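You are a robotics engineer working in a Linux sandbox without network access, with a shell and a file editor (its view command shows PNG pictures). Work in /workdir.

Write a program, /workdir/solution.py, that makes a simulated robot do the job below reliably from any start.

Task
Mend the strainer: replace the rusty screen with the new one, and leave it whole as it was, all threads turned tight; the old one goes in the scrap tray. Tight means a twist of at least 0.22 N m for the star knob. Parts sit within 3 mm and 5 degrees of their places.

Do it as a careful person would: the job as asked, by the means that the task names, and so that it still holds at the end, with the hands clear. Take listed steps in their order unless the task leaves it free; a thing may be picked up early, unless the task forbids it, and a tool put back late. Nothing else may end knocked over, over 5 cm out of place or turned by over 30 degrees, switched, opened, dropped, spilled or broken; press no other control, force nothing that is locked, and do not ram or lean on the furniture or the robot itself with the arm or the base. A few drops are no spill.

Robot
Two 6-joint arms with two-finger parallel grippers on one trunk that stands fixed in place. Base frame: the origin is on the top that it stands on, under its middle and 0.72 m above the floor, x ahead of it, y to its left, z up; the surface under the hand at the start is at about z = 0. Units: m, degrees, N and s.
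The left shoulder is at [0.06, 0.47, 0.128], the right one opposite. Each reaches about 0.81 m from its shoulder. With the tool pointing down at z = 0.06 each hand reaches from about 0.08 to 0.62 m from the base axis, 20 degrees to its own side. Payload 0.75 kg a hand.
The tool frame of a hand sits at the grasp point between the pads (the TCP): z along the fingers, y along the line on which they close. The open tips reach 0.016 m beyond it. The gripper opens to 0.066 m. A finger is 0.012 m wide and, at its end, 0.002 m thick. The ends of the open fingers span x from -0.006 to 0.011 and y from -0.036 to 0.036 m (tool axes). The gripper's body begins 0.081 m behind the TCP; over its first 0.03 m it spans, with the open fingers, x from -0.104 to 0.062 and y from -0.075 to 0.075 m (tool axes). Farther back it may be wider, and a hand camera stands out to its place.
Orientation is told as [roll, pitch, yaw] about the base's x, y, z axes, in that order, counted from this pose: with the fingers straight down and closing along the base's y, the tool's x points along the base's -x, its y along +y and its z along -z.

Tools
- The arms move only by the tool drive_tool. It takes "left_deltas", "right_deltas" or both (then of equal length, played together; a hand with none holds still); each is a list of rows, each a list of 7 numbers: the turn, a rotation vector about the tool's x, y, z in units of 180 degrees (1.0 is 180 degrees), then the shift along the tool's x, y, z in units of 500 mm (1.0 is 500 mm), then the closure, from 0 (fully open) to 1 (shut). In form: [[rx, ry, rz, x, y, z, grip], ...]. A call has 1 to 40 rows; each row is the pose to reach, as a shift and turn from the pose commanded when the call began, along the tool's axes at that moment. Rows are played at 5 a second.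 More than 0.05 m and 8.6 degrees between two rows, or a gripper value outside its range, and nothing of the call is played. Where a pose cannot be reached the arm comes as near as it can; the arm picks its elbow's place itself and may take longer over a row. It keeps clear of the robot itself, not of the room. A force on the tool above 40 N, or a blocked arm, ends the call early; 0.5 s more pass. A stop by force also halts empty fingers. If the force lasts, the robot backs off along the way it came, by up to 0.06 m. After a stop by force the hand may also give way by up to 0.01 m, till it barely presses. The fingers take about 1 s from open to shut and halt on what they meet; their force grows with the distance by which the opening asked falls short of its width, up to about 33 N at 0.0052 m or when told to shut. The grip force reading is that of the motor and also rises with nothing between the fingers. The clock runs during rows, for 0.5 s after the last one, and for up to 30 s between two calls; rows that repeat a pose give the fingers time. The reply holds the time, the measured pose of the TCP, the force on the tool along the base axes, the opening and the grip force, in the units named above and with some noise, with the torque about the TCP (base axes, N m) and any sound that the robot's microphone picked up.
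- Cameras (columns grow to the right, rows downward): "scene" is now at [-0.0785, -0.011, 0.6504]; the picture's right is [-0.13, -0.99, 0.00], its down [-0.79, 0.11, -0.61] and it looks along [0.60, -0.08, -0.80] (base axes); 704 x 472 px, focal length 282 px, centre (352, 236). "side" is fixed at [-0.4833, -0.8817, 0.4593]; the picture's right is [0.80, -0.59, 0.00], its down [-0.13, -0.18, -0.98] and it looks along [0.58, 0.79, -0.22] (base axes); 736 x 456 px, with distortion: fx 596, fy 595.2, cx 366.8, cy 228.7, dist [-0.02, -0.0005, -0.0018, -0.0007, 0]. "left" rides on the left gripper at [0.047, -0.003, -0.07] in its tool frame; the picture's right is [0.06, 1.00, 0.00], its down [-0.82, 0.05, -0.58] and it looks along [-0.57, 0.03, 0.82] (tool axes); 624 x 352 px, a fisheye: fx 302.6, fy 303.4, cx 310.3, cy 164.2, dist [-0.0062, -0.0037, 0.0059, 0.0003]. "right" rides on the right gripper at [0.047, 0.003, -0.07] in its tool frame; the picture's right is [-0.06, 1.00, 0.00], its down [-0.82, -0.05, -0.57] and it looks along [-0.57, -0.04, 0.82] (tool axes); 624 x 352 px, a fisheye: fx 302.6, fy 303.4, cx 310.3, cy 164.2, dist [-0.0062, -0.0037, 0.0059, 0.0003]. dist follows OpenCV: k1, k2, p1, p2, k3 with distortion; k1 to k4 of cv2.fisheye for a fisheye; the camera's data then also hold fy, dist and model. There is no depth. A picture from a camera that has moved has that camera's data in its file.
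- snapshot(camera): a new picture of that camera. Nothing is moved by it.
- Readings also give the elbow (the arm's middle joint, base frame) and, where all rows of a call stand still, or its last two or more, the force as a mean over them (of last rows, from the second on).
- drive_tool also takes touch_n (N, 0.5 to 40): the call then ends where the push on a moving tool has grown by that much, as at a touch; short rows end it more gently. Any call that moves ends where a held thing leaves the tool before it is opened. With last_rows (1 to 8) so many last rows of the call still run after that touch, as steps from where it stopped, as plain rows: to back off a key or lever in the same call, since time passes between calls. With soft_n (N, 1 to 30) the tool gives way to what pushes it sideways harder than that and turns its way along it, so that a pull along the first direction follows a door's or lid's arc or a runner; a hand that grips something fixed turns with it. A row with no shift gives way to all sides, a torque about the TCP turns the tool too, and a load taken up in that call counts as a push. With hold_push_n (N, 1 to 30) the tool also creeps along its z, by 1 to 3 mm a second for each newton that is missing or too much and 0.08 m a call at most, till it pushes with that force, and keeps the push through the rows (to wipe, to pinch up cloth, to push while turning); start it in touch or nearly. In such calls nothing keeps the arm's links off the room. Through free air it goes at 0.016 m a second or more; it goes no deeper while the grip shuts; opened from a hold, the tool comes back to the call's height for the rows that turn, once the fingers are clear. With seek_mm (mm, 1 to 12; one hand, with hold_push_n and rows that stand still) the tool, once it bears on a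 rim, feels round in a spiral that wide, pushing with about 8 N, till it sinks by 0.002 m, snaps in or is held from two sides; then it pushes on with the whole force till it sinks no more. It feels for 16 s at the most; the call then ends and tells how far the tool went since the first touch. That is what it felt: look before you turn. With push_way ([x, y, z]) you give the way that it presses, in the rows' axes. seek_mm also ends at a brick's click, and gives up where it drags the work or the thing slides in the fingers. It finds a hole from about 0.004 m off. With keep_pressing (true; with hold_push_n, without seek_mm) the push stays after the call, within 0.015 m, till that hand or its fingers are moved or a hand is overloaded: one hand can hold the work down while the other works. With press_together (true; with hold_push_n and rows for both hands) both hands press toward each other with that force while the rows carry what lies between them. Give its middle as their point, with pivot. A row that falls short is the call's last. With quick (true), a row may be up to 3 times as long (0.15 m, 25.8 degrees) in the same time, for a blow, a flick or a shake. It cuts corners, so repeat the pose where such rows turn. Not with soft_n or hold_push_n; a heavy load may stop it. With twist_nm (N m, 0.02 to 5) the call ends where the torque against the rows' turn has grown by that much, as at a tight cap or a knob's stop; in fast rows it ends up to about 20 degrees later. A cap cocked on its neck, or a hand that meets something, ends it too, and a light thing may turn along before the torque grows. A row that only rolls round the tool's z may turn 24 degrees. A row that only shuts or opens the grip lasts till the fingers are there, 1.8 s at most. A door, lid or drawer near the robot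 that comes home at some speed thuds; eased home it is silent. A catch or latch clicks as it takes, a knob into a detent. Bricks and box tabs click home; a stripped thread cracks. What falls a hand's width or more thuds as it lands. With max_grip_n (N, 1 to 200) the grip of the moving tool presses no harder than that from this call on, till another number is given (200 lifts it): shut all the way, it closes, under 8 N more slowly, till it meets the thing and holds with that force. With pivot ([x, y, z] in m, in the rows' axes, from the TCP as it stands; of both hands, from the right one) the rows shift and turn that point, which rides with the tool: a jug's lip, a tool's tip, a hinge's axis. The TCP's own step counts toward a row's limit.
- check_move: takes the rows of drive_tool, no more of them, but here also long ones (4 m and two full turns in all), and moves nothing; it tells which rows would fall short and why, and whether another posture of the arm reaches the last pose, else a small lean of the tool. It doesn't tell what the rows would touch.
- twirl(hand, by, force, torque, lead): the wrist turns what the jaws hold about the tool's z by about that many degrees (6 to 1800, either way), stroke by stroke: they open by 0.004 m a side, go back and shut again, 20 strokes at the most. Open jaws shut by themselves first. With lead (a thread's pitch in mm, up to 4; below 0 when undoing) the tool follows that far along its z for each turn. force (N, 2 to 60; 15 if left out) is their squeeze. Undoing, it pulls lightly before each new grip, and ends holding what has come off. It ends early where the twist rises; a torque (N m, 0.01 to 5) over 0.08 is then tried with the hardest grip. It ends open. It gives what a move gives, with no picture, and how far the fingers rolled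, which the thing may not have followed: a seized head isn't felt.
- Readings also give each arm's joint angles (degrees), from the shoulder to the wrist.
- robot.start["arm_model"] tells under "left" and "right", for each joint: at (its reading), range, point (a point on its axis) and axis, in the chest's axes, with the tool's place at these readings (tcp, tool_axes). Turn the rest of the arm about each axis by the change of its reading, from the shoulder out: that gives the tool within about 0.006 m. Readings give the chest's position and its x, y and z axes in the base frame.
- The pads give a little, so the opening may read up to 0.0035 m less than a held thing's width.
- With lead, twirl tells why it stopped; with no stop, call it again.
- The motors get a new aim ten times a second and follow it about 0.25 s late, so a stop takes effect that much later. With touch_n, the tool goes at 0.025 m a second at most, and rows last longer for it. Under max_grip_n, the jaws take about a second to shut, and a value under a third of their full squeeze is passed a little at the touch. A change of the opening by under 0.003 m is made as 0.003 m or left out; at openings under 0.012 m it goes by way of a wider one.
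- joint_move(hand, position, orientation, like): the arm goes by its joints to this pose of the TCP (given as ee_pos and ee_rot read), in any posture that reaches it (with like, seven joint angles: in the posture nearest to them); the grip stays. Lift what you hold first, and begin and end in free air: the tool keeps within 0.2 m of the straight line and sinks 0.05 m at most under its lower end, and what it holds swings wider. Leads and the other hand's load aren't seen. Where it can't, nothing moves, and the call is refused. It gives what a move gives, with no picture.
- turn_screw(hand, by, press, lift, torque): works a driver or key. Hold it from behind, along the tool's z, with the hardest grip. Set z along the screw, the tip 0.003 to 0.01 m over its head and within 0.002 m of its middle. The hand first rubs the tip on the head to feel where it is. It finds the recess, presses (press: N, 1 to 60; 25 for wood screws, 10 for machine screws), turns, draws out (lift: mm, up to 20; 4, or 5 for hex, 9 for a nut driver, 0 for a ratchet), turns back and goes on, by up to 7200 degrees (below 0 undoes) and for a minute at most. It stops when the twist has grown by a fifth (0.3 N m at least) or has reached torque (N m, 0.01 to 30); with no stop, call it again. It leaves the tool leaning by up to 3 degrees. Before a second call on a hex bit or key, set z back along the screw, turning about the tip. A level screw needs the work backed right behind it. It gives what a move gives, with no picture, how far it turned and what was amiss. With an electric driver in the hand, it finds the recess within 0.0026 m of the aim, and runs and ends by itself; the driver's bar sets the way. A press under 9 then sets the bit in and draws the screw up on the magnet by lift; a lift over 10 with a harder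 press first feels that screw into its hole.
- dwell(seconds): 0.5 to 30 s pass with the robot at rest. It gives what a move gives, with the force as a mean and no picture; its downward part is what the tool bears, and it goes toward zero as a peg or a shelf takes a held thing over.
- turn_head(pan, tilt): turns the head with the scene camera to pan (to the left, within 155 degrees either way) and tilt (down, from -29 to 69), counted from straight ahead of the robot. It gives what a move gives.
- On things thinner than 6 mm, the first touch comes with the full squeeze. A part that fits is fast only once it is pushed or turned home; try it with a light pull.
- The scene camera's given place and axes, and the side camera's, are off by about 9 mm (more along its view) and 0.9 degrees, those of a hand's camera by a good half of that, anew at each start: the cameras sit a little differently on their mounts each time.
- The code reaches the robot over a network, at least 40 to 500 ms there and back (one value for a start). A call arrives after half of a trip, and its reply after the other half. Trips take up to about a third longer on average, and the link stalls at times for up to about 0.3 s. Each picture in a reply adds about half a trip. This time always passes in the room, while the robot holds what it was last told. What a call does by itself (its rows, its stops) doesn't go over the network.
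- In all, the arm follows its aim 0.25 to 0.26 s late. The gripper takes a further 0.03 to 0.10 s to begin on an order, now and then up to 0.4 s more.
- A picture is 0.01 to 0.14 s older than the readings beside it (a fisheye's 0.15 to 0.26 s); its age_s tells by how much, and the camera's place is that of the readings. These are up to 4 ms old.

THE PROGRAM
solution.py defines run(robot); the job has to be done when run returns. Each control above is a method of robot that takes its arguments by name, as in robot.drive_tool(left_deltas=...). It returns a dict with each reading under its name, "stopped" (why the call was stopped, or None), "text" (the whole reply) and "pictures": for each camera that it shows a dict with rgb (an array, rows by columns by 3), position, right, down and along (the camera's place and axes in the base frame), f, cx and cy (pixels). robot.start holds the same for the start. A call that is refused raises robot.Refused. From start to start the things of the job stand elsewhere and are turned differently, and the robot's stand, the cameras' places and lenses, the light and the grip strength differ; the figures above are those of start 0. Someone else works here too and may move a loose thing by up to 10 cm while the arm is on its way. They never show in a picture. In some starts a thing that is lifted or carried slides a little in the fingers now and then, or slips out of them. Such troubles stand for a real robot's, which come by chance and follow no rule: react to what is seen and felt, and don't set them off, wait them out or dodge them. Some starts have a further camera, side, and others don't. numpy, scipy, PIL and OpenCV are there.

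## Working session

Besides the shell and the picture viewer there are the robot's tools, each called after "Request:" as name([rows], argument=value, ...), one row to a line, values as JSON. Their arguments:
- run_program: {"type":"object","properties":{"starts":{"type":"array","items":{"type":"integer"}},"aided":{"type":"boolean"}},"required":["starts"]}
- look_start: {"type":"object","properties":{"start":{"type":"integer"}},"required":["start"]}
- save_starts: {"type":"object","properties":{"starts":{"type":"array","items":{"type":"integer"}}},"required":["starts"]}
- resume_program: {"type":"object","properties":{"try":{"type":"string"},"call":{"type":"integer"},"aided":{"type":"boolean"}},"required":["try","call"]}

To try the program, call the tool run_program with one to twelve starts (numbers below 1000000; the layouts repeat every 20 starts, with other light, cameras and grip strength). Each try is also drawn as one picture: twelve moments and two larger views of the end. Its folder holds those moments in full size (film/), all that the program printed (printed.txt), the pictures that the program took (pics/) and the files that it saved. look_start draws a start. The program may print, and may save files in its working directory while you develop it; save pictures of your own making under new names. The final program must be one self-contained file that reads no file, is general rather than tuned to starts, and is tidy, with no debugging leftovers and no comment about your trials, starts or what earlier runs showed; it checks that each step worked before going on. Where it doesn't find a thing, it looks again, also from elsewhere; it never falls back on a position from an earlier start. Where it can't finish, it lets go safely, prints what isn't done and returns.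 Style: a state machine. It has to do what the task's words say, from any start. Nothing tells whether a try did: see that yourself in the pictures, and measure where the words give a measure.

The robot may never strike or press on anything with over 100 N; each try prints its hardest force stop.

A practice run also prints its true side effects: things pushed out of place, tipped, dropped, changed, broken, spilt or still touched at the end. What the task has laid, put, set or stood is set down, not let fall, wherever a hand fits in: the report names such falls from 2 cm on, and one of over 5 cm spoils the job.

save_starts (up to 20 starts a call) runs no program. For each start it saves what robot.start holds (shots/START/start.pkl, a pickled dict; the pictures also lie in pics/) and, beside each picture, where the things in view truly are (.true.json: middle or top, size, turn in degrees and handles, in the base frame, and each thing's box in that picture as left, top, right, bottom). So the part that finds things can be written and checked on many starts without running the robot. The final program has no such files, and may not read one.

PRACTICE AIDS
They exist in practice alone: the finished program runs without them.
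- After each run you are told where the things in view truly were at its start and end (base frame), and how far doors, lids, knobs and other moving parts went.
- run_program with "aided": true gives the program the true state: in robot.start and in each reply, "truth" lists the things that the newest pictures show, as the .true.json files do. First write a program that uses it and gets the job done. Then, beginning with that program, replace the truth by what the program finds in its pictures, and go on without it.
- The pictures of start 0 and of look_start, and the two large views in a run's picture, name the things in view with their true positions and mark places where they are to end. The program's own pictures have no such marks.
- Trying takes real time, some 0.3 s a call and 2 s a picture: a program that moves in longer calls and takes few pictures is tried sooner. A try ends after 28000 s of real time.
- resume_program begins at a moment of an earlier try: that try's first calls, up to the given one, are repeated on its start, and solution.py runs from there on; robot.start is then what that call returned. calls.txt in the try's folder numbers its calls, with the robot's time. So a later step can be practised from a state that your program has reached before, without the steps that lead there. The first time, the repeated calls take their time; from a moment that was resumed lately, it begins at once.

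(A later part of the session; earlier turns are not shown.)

```bash
cd /workdir; cat mk.sh; wc -l src/* solution.py; ls runs | tail -20
```

```text
#!/bin/bash
# usage: mk.sh [experiment.py]
cd /workdir
if [ -n "$1" ]; then cat src/[a-z]_*.py dev/hook.py $1 > solution.py; else cat src/[a-z]_*.py > solution.py; fi
cat src/[a-z]_*.py dev/hook.py > dev/lib.py
python3 -c "import ast;ast.parse(open('solution.py').read())"
    94 src/a_geometry.py
   117 src/b_solids.py
    73 src/c_parts.py
   268 src/d_vision.py
   259 src/e_arm.py
   117 src/f_bench.py
   347 src/g_hand.py
   293 src/h_job.py
  1655 solution.py
  3223 total
019_start13
019_start14
019_start3
019_start4
019_start5
019_start6
019_start7
019_start9
020_start0
020_start15
020_start16
020_start17
020_start18
020_start19
020_start2
020_start4
020_start5
020_start6
020_start7
020_start9
```

```bash
cd /workdir; cat src/h_job.py
```

```text
# ---------------------------------------------------------------- the job

HEAD_POSES = [(5, 62), (-15, 56), (25, 56), (5, 48), (5, 69)]
TIGHT_TWIST = 0.42


class Job:
    """The steps of the job. Each may be begun again after trouble, and raises Trouble unless it has worked."""

    def __init__(self, robot):
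        self.robot, self.bench, self.head = robot, Bench(), None
        self.hands = [Hand(robot, side, self.bench) for side in ("left", "right")]
        self.hand = self.hands[0]

    def use(self, hand):
        for other in self.hands:
            if other is not hand:
                other.park()
        self.hand = hand
        hand.learn_errors()
        return hand

    def nearest_hands(self, *points):
        return sorted(self.hands, key=lambda hand: max(norm((point - hand.shoulder)[:2]) for point in points))

    # -- finding things

    def overviews(self):
        for hand in self.hands:
            hand.park()
        for head in HEAD_POSES:
            if head != self.head:
                self.robot.turn_head(pan=head[0], tilt=head[1])
                self.robot.dwell(seconds=0.5)
                self.head = head
            picture = self.robot.snapshot(camera="scene")["pictures"]["scene"]
            yield View(picture, self.bench.base @ camera_pose(picture))

    def survey(self):
        bench = self.bench
        if bench.overview is None:
            self.find_strainer()
        for thing in (bench.tray, bench.leaflet, bench.new_screen):
            if thing.place is None:
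                self.hunt(thing)

    def find_strainer(self):
        for view in self.overviews():
            score, where = search(view, BODY, [turn("z", yaw) for yaw in range(-90, 90, 15)],
                                  np.array([0.25, 0, 0]), 0.3, 1.8)
            fit = fit_part(view, BODY, where, [], sigmas([0.01, 0.01, 10], [10, 10, 0.01]), (5, 3, 2, 2))
            if score > 0.3 and fit.share > 0.35:
                self.bench.base, self.bench.overview = inv(fit.where), view
                view.camera = self.bench.base @ view.camera
                for hand in self.hands:
                    hand.base_guess = self.bench.base
                return
        raise Trouble("the strainer is not to be seen")

    def hunt(self, thing):
        """Look all over the bench for a thing: from the head first, then with the hands."""
        bench = self.bench
        thing.place = None
        for view in itertools.islice(self.overviews(), 5 if thing is bench.leaflet else 2):
            thing.place = bench.spot(view, thing, (0.2, 0, 0) if thing is bench.leaflet else (0.05, 0, 0), 0.42)
            if thing.place is not None:
                return
        for centre in disc(0.23, 0.16):
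            hand = self.use(self.nearest_hands(centre)[0])
            tools = hand.viewpoints(centre + [0, 0, 0.13], 0.04, 0.12)
            if tools:
                hand.go(tools)
                thing.place = bench.spot(hand.look(), thing, centre, 0.15)
                if thing.place is not None:
                    return
        raise Trouble(f"the {thing.name} is not to be found")

    def locate(self, thing, *goals):
        """Make sure from close by where a loose thing is."""
        for attempt in range(4):
            if thing.place is None:
                self.hunt(thing)
            hand = self.use(self.nearest_hands(thing.place[:3, 3], *goals)[0])
            hand.set_opening(OPEN_WIDTH)
            tools = hand.viewpoints(apply(thing.place, [0, 0, thing.height]), 0.05, 0.06 + 1.5 * thing.radius,
                                    without=[thing])
            hand.go(tools[attempt % max(1, len(tools)):])
            view = hand.look()
            found = self.bench.confirm(view, thing, thing.place)
            if found is not None:
                thing.place = found
                return
            thing.place = self.bench.spot(view, thing, thing.place[:3, 3] * [1, 1, 0], 0.13)
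        raise Trouble(f"the {thing.name} cannot be made out")

    # -- moving parts

    def take(self, part, goal, tilts=(0,)):
        """Pick a part up with a hand that can bring it to a goal."""
        if not part.seated:
            self.locate(part, goal)
        for hand in self.nearest_hands(part.place[:3, 3], goal):
            tools = hand.ranked([part.place @ grasp for grasp in part.grasps(tilts)], part.entry + 0.015, 0.001,
                                self.bench.seated() if part.seated else [part], part.width + 0.02)
            if tools:
                self.use(hand).pick_up(part, inv(part.place) @ tools[0])
                return hand
        raise Trouble(f"there is no way to grip the {part.name}")

    def set_aside(self, hand):
        part = hand.held
        hand.put_aside()
        found = self.bench.confirm(hand.look(), part, part.place)
        if found is None:
            raise Trouble(f"the {part.name} is not where it was put")
        part.place = found

    def remove(self, part):
        if part.seated:
            self.set_aside(self.take(part, part.seat[:3, 3]))
        else:
            self.locate(part)

    def scrap(self):
        bench = self.bench
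        self.locate(bench.tray)
        hand = self.take(bench.old_screen, bench.tray.place[:3, 3], (0, -12, 12, -24, 24))
        hand.put_down([raised(bench.tray.place, 0.004)], bench.tray)

    def fit(self, part):
        hand = self.take(part, part.seat[:3, 3])
        hand.insert(part.seat)
        hand.let_go()
        part.place, part.seated = part.seat, True

    # -- the knobs

    def grasp_knob(self, knob, undo):
        """Bring the open fingers round a knob on its stud. Gives the hand, its yaw and the length of its strokes."""
        hand = self.use(self.nearest_hands(knob.seat[:3, 3])[0])
        hand.set_opening(OPEN_WIDTH)
        top = apply(knob.on_thread, [0, 0, knob.height])
        hand.go(hand.viewpoints(top, 0.01, 0.05, without=[knob]))
        _, where = search(hand.look(), KNOB, [turn("z", yaw) for yaw in range(0, 60, 5)], knob.on_thread[:3, 3],
                          0.002, 1.8)
        low, high = hand.sweep(apply(knob.on_thread, [0, 0, knob.grip_height]))
        flat = heading(where) + 90
        yaw = low + (flat - low) % 60 if undo else high - (high - flat) % 60
        knob.place = knob.on_thread @ turn("z", yaw - 90)
        hand.reach_for(knob, above((0, 0, knob.grip_height), 90))
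        return hand, yaw, (high - yaw if undo else yaw - low - 20) // 60 * 60

    def unscrew(self, knob):
        if not knob.seated:
            return self.locate(knob)
        hand, yaw, stroke = self.grasp_knob(knob, undo=True)
        knob.tight = False
        while True:
            hand.centre_on(above(apply(knob.on_thread, [0, 0, knob.grip_height]), yaw))
            hand.set_opening(0)
            if not (hand.holds(knob) and hand.nudge_by(rolled(stroke, 8 if knob.turns >= knob.THREAD else 20))
                    and hand.holds(knob)):
                raise Trouble(f"the {knob.name} does not turn")
            knob.turns -= stroke
            knob.place = knob.on_thread @ turn("z", heading(hand.tool) - 90)
            if knob.turns <= 0 and not hand.tug():
                break
            if knob.turns < -1500:
                knob.turns = 0
                raise Trouble(f"the {knob.name} does not come off")
            hand.wind_back(-stroke)
        knob.place = raised(knob.place, hand.tool[2, 3] - knob.grip_height - knob.place[2, 3])
        hand.lift(knob)
        self.set_aside(hand)

    def start_thread(self, knob):
        hand = self.take(knob, knob.seat[:3, 3])
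        knob.turns = 0
        seat = knob.on_thread
        low, high = hand.sweep(apply(seat, [0, 0, knob.grip_height]))
        entry, stroke = knob.seat[2, 3] + knob.entry - seat[2, 3], (high - low - 20) // 60 * 60
        seat = seat @ turn("z", high - heading(inv(hand.grip)))
        hand.go([raised(seat @ inv(hand.grip), entry + 0.02)])
        for _ in range(3):
            hand.lower_into(seat, entry)
            hand.nudge_by(rolled(-stroke, 10))
            hand.check_hold()
            if hand.tug():
                hand.held, knob.place, knob.seated, knob.turns = None, seat, True, stroke
                hand.wind_back(stroke)
                return hand, high, stroke
            hand.rise(0.012)
            hand.nudge_by(rolled(stroke, 22))
        raise Trouble(f"the {knob.name} does not catch its thread")

    def screw_on(self, knob):
        hand, yaw, stroke = self.grasp_knob(knob, undo=False) if knob.seated else self.start_thread(knob)
        free_twists = []
        while True:
            hand.centre_on(above(apply(knob.on_thread, [0, 0, knob.grip_height]), yaw))
            hand.set_opening(0)
            if not hand.holds(knob):
                raise Trouble(f"the fingers missed the {knob.name}")
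            nearly_home = knob.turns + stroke > knob.THREAD - 360
            hand.nudge_by(rolled(-stroke, 6 if nearly_home else 16), twist_nm=0.15)
            turned = (yaw - heading(hand.tool) + 15) % 360 - 15
            knob.turns += turned
            free_twist = np.median(free_twists) if free_twists else 0.06
            if (hand.reply["stopped"] or hand.twist > free_twist + 0.12) and self.tighten(hand, free_twist):
                break
            if knob.turns > knob.THREAD + 1500:
                knob.turns = knob.THREAD
                raise Trouble(f"the {knob.name} does not get tight")
            if not nearly_home:
                free_twists.append(hand.twist)
            hand.wind_back((yaw - heading(hand.command) + 15) % 360 - 15)
        hand.set_opening(0.05)
        hand.rise(0.05)
        knob.turns, knob.tight = knob.THREAD, True
        knob.place = knob.on_thread

    def tighten(self, hand, free_twist):
        """Turn on in small steps until the twist is there. False where the knob only runs on."""
        twists = []
        for _ in range(16):
            hand.nudge_by([turn("z", 2.5)] * 3)
            twists.append(hand.twist - free_twist)
            if len(twists) > 1 and np.mean(twists[-2:]) > TIGHT_TWIST:
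                return True
        return False

    # -- trouble and the end

    def recover(self):
        """Get the working hand empty and up into free air."""
        hand = self.hand
        if hand.parked or self.bench.overview is None:
            return
        if hand.held and hand.holds(hand.held):
            hand.rise(np.clip(0.19 - hand.tool[2, 3], 0, 0.02))
            hand.put_aside()
        else:
            hand.held = None
            hand.set_opening(max(hand.width, 0.05))
            hand.rise(np.clip(0.17 - hand.tool[2, 3], 0, 0.045))

    def withdraw(self):
        for hand in self.hands:
            hand.park()


def steps_of(job):
    bench = job.bench
    return [("look over the bench", job.survey),
            *((f"unscrew the {knob.name}", partial(job.unscrew, knob)) for knob in bench.knobs[::-1]),
            ("lift off the clamp bar", partial(job.remove, bench.bar)),
            ("lift off the cover", partial(job.remove, bench.cover)),
            ("scrap the rusty screen", job.scrap),
            ("put in the new screen", partial(job.fit, bench.new_screen)),
            ("put on the cover", partial(job.fit, bench.cover)),
            ("put on the clamp bar", partial(job.fit, bench.bar)),
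            *((f"screw on the {knob.name}", partial(job.screw_on, knob)) for knob in bench.knobs),
            ("take the hands away", job.withdraw)]


class State(enum.Enum):
    WORKING, RECOVERING, GIVING_UP, FINISHED = range(4)


def run(robot):
    job = Job(robot)
    steps, state, failures = steps_of(job), State.WORKING, 0
    while state is not State.FINISHED:
        try:
            if state is State.WORKING:
                name, step = steps[0]
                step()
                print(f"done: {name}")
                steps, failures = steps[1:], 0
                state = State.WORKING if steps else State.FINISHED
            elif state is State.RECOVERING:
                job.recover()
                state = State.WORKING
            else:
                state = State.FINISHED
                print("not done: " + "; ".join(name for name, _ in steps))
                job.recover()
                job.withdraw()
        except (Trouble, robot.Refused) as trouble:
            print(f"trouble: {trouble}")
            failures += 1
            if state is not State.FINISHED:
                state = State.RECOVERING if failures < 8 else State.GIVING_UP
```

```bash
cd /workdir; cat src/g_hand.py
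```

```text
# ---------------------------------------------------------------- handling

FINGERTIP = 0.016
CLUTTER_HEIGHT = 0.08
LIGHT_PULL = 19.0
SLIDING = sigmas([0.3, 1.0, 0.3], [0.6, 0.2, 5])


class Hand(Arm):
    """An arm that knows the bench and what it holds."""

    def __init__(self, robot, side, bench):
        super().__init__(robot, side)
        self.bench, self.held, self.grip, self.parked = bench, None, EYE, False

    @property
    def shoulder(self):
        return apply(self.base(self.errors), self.chain.pivots[0])

    @property
    def load(self):
        return placed(self.held.hull, self.tool @ self.grip) if self.held else []

    def look(self):
        view = self.picture()
        self.sight(view, self.bench.landmarks(), self.bench.surroundings() + self.load)
        return view

    # -- getting about

    def riders(self, width=None):
        """Points on the hand and its load; on the hand alone where an opening is given."""
        if width is not None or self.held is None:
            return hand_points(width or self.width)
        return np.vstack([hand_points(self.width), apply(self.grip, self.held.points)])

    def room(self, path, *without, width=None):
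        """How near the hand, its load and the forearm come to anything along a path."""
        base, riders, hand, forearm = self.nudge @ self.base(self.errors), self.riders(width), [], []
        for joints in path:
            tool, pivots, _ = self.chain.forward(joints + self.errors[:6])
            hand.append(apply(base @ tool, riders))
            forearm.append(apply(base, np.linspace(pivots[2], pivots[4], 8)[2:]))
        return min(self.bench.clearance(np.vstack(hand), *without).min(),
                   self.bench.clearance(np.vstack(forearm), *without).min() - 0.035)

    def drawn_in(self, target, height):
        """The joints for a pose raised to a height, drawn toward the shoulder as far as the reach needs."""
        inward = (self.shoulder - target[:3, 3]) * [1, 1, 0]
        for share in np.arange(0, 0.3, 0.02):
            joints = self.posture(shift(*(share * inward)) @ raised(target, height - target[2, 3]))
            if joints is not None:
                return joints
        return None

    def exits(self, where, needed):
        """Ways out from a pose: up over the clutter, then straight on or to a side with more room."""
        height = max(where[2, 3], CLUTTER_HEIGHT + where[2, 3] - apply(where, self.riders())[:, 2].min())
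        ways = []
        for aside in disc(0.1, 0.05):
            corners = [self.posture(where), self.drawn_in(where, height), self.drawn_in(shift(*aside) @ where, height)]
            if all(joints is not None for joints in corners) and self.room(self.subdivided(corners)) >= needed:
                ways.append((norm(aside) - 5 * self.room(corners[2:]), corners, shift(*aside) @ where))
        return [way[1:] for way in sorted(ways, key=lambda way: way[0])[:2]]

    def crossing(self, before, start, target, after, needed):
        """The lowest free way up from one pose, across and down to another, between given corners; or None."""
        lowest = max(self.model_tool(joints, self.errors)[2, 3] for joints in (before[-1], after[0]))
        if norm((target - start)[:2, 3]) > 0.02:
            lowest = max(lowest, CLUTTER_HEIGHT + start[2, 3] - apply(start, self.riders())[:, 2].min())
        over_strainer = [pose(where[:3, :3], [0.02, 0, 0]) for where in (start, target)]
        for height in np.arange(lowest, max(0.37, lowest + MM), 0.02):
            for via in ([], over_strainer):
                corners = [self.drawn_in(where, height) for where in (start, *via, target)]
                if all(corner is not None for corner in corners):
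                    path = self.subdivided(before + corners + after)
                    if self.room(path) >= needed:
                        return path
        return None

    def route(self, target, margin):
        """A way to a pose that keeps clear of everything, or None."""
        goal = self.posture(target)
        if goal is None:
            return None
        needed = min(margin, self.room([self.joints]), self.room([goal])) - 2 * MM
        path = self.crossing([self.joints], self.tool, target, [goal], needed)
        if path is None:
            for (before, start), (after, end) in itertools.product(self.exits(self.tool, needed),
                                                                   self.exits(target, needed)):
                path = path or self.crossing([self.joints] + before[1:], start, end, after[::-1], needed)
        return path

    def subdivided(self, corners):
        path = []
        for a, b in zip(corners, corners[1:]):
            length = norm((self.chain.forward(a)[0] - self.chain.forward(b)[0])[:3, 3])
            count = int(np.ceil(max(length / 0.025, np.degrees(np.abs(b - a).max()) / 7, 1)))
            path += list(np.linspace(a, b, count + 1)[1:]) + [b] * int(length > 0.02)
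        return path

    def go(self, targets, margin=0.02):
        """Travel to the first of these poses to which there is a way."""
        for target in itertools.islice(targets, 6):
            path = self.route(target, margin) or self.route(target, margin / 2)
            if path is not None:
                self.parked = False
                self.travel(path)
                self.nudge = EYE
                return target
        raise Trouble(f"the {self.side} hand finds no free way")

    def ranked(self, targets, lift=0.0, least_room=0.004, without=(), width=None):
        """Those poses that the hand can take and rise from; the roomy and near ones first."""
        choices = []
        for target in targets:
            path = [self.posture(target)] + ([self.posture(raised(target, lift))] if lift else [])
            if all(joints is not None for joints in path):
                room = self.room(path, *without, width=width)
                if room > least_room:
                    effort = abs(path[0][5] - self.joints[5]) + max(0.0, abs(path[0][5]) - 2.2) * 4
                    choices.append((effort + (180 - lean(target)) / 4 - 300 * min(room - least_room, 0.016), target))
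        return [target for _, target in sorted(choices, key=lambda choice: choice[0])]

    def viewpoints(self, point, ahead, depth, yaws=range(0, 360, 30), without=(), least_room=0.02):
        """Poses from which the camera has a free view of a point that lies so far ahead of the fingers and below."""
        def sees(tool):
            eye = apply(tool @ self.mount, np.zeros(3))
            distance = norm(point - eye)
            return cast(self.bench.scene(*without), eye, (point - eye)[None] / distance)[0][0] > distance - 0.002

        tools = [above(point, yaw) @ shift(ahead, 0, -depth) for yaw in yaws]
        return self.ranked([tool for tool in tools if sees(tool)], least_room=least_room)

    def rest_pose(self):
        return self.base_guess @ above((0.2, 0.36 if self.side == "left" else -0.36, 0.33), 0)

    def park(self):
        if self.parked:
            return
        if self.bench.overview is None:
            corners = [self.drawn_in(self.tool, max(self.tool[2, 3], 0.33)), self.posture(self.rest_pose())]
            self.travel(self.subdivided([self.joints] + [joints for joints in corners if joints is not None]))
        else:
            self.go([self.rest_pose()])
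        self.parked = True

    def learn_errors(self):
        """Look at the strainer from several sides, until the arm knows where it truly is."""
        rolls = []
        while len(self.sightings) < 4:
            if self.closure:
                self.set_opening(OPEN_WIDTH)
            depth, margin = (0.2, 0.045) if len(self.sightings) < 2 else (0.15, 0.025)
            choices = []
            for yaw, further in itertools.product(range(0, 360, 20), (0, 0.05, 0.1, 0.15)):
                ahead = 0.03 + 0.045 * abs(np.sin(np.radians(yaw))) + further
                for tool in self.ranked([above((0, 0, 0.04), yaw) @ shift(ahead, 0, -depth)], least_room=margin):
                    roll = self.posture(tool)[5]
                    novelty = min([abs(roll - other) for other in rolls] + [1.2])
                    choices.append((novelty - 4 * further - 0.1 * abs(roll - self.joints[5]), tool))
            if len(rolls) == 8 or not choices:
                raise Trouble(f"the {self.side} hand cannot make out the strainer")
            self.go([tool for _, tool in sorted(choices, key=lambda choice: -choice[0])], margin)
            self.look()
            rolls.append(self.joints[5])

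    # -- holding

    def holds(self, part):
        return abs(self.width - part.width) < 0.0035

    def check_hold(self):
        if not self.holds(self.held):
            part, self.held = self.held, None
            part.place, part.seated = None, False
            raise Trouble(f"the {part.name} has slipped out")

    def regauge(self):
        """Find how far the held part has slid in the fingers. False where it does not look as it should."""
        part, view = self.held, self.look()
        tool = view.camera @ inv(self.mount)
        slides = np.arange(-6, 14, 0.5)[:, None] * MM * tool[:3, 2]
        scores = likeness(view, view.slopes(1.2), placed(part.marks, tool @ self.grip), slides)
        start = shift(*slides[scores.argmax()]) @ tool
        fit = fit_part(view, part.marks, start, self.bench.scene(), SLIDING, (4, 3, 2, 2), offset=self.grip)
        if fit.agreeing < 8 or fit.share < 0.5:
            return False
        self.grip = inv(tool) @ fit.where @ self.grip
        return True

    def sink(self, target, stride):
        """Go down to a pose, pushing only lightly if something is in the way. Gives the height left."""
        aim = target
        for _ in range(2):
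            if not self.follow(self.plan([aim], stride)):
                raise Trouble(f"the {self.side} hand met something: {self.reply['stopped']}")
            left = self.off(target)[2]
            if left < 1.5 * MM:
                break
            aim = raised(target, -min(left, 3 * MM))
        return left

    def rise(self, height, stride=0.008):
        tool = self.tool
        self.move(above(tool[:3, 3] + [0, 0, height], heading(tool)) if lean(tool) > 177 else raised(tool, height),
                  stride=stride)

    def reach_for(self, part, grasp):
        """Bring the open fingers down round a part."""
        over = part.height - part.grip_height + FINGERTIP + 0.014
        self.set_opening(min(part.width + 0.02, OPEN_WIDTH))
        self.go([raised(part.place @ grasp, over)])
        view = self.look()
        if not part.seated:
            found = self.bench.confirm(view, part, part.place)
            if found is None:
                raise Trouble(f"the {part.name} is not where it was")
            part.place = found
        target = part.place @ grasp
        self.settle(raised(target, over), 0.8 * MM)
        if self.sink(target, 0.006) > 4 * MM:
            raise Trouble(f"the fingers do not get down beside the {part.name}")

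    def pick_up(self, part, grasp):
        self.reach_for(part, grasp)
        self.set_opening(0)
        if not self.holds(part):
            raise Trouble(f"the fingers missed the {part.name}")
        if not part.seated:
            view = self.picture()
            across = (self.tool[:3, 3] - part.place[:3, 3]) @ self.tool[:3, 1] * self.tool[:3, 1] * [1, 1, 0]
            fit = fit_part(view, part.marks, shift(*across) @ part.place, self.bench.scene(part), ON_A_LEVEL, (8, 4, 2, 2))
            if fit.agreeing < 8 or fit.share < 0.45:
                raise Trouble(f"the {part.name} does not look right in the fingers")
            part.place = fit.where
        self.lift(part)

    def lift(self, part):
        self.held, self.grip = part, inv(self.tool) @ part.place
        height = part.seat[2, 3] + part.entry + 0.012 - part.place[2, 3] if part.seated else 0.02
        part.place, part.seated = None, False
        self.rise(height, 0.005)
        self.check_hold()

    def let_go(self):
        """Open the fingers and rise clear of the part, which stays where it is."""
        part, self.held = self.held, None
        part.place = self.tool @ self.grip
        self.set_opening(min(part.width + 0.02, OPEN_WIDTH))
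        self.rise(apply(part.place, part.points)[:, 2].max() + FINGERTIP + 0.025 - self.tool[2, 3])

    def put_down(self, places, *without):
        """Set the held part down in the first of these places that the hand can get to."""
        part, width = self.held, self.held.width + 0.02
        hover = 0.015 + max([thing.height for thing in without], default=0)
        targets = (raised(tool, hover) for place in places for tool in self.ranked(
            [where @ inv(self.grip) for where in part.turned(place)], 0.07, 0.012, without, width)[:1])
        target = raised(self.go(targets), -hover)
        self.check_hold()
        self.follow(self.plan([raised(target, -3 * MM)], 0.004))
        self.check_hold()
        self.let_go()
        part.place = pose(turn("z", heading(part.place))[:3, :3], [*part.place[:2, 3], (target @ self.grip)[2, 3]])

    def put_aside(self):
        self.put_down(self.bench.free_spots(self.held, self.shoulder))

    # -- fitting

    def insert(self, seat):
        """Lower the held part into its seat, feeling round for it where it does not go in at once."""
        part = self.held
        entry = part.seat[2, 3] + part.entry - seat[2, 3]
        tools = self.ranked([where @ inv(self.grip) for where in part.turned(seat)], entry + 0.025, -0.002,
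                            self.bench.seated(), part.width + 0.02)
        seat = raised(self.go(raised(tool, entry + 0.02) for tool in tools), -entry - 0.02) @ self.grip
        self.lower_into(seat, entry)

    def lower_into(self, seat, entry):
        part = self.held
        for dx, dy in [(0, 0), (0, 0), (1, 0), (-1, 0), (0, 1), (0, -1)]:
            self.check_hold()
            if not self.regauge():
                raise Trouble(f"the {part.name} has shifted in the fingers")
            target = shift(dx * MM, dy * MM) @ seat @ inv(self.grip)
            self.settle(raised(target, entry + 0.004), 0.3 * MM, self.grip)
            entered = entry < 0.01 or self.sink(raised(target, entry - 0.008), 0.002) < 4 * MM
            if entered:
                self.follow(self.plan([raised(target, -2 * MM)], 0.002))
                self.check_hold()
                if self.off(seat @ inv(self.grip))[2] > 2.5 * MM:
                    self.regauge()
                if self.off(seat @ inv(self.grip))[2] < 3 * MM:
                    return
            self.move(raised(seat @ inv(self.grip), entry + 0.012), stride=0.005)
        raise Trouble(f"the {part.name} does not go into its seat")

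    # -- turning

    def sweep(self, point):
        """The lowest and highest yaw between which the hand is free to roll over a point."""
        joints = self.posture(above(point, heading(self.tool)))
        if joints is None:
            joints = self.posture(above(point, heading(self.tool) + 180))
        if joints is None:
            raise Trouble(f"the {self.side} hand cannot reach the knob")
        middle = np.r_[joints[:5], 0]
        way = np.sign(self.chain.forward(middle)[2][5, 2])
        rolls = np.arange(-165, 166, 5)
        free = [self.room([np.r_[joints[:5], way * np.radians(roll)]], *self.bench.seated(), width=0.05) > 0.015 for roll in rolls]
        runs = [list(run) for is_free, run in itertools.groupby(zip(rolls, free), lambda pair: pair[1]) if is_free]
        run = max(runs, key=len, default=[])
        if len(run) < 28:
            raise Trouble("there is no room to turn the knob")
        yaw = heading(self.model_tool(middle, self.errors))
        return yaw + run[0][0], yaw + run[-1][0]

    def tug(self):
        """Pull lightly at what the fingers hold. True where it stays fast; the pull is then taken off again."""
        start, command = self.tool, self.command
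        moved = self.follow(self.plan([raised(start, 0.006)], 0.003))
        for _ in range(8):
            if not moved or self.force[2] < -LIGHT_PULL:
                break
            if self.off(start)[2] > 0.008:
                return False
            moved = self.nudge_by([shift(z=-0.003)])
        self.drive([command])
        return True

    def wind_back(self, degrees):
        self.set_opening(0.05)
        self.nudge_by(rolled(degrees, 22))

    def centre_on(self, target):
        for _ in range(3):
            if norm(self.off(target) * [1, 1, 0.5]) > 1.2 * MM:
                self.move(target)


def rolled(degrees, step):
    """Steps that roll the tool anticlockwise, as seen from above."""
    count = int(np.ceil(abs(degrees) / step))
    return [turn("z", -degrees * i / count) for i in range(1, count + 1)]
```

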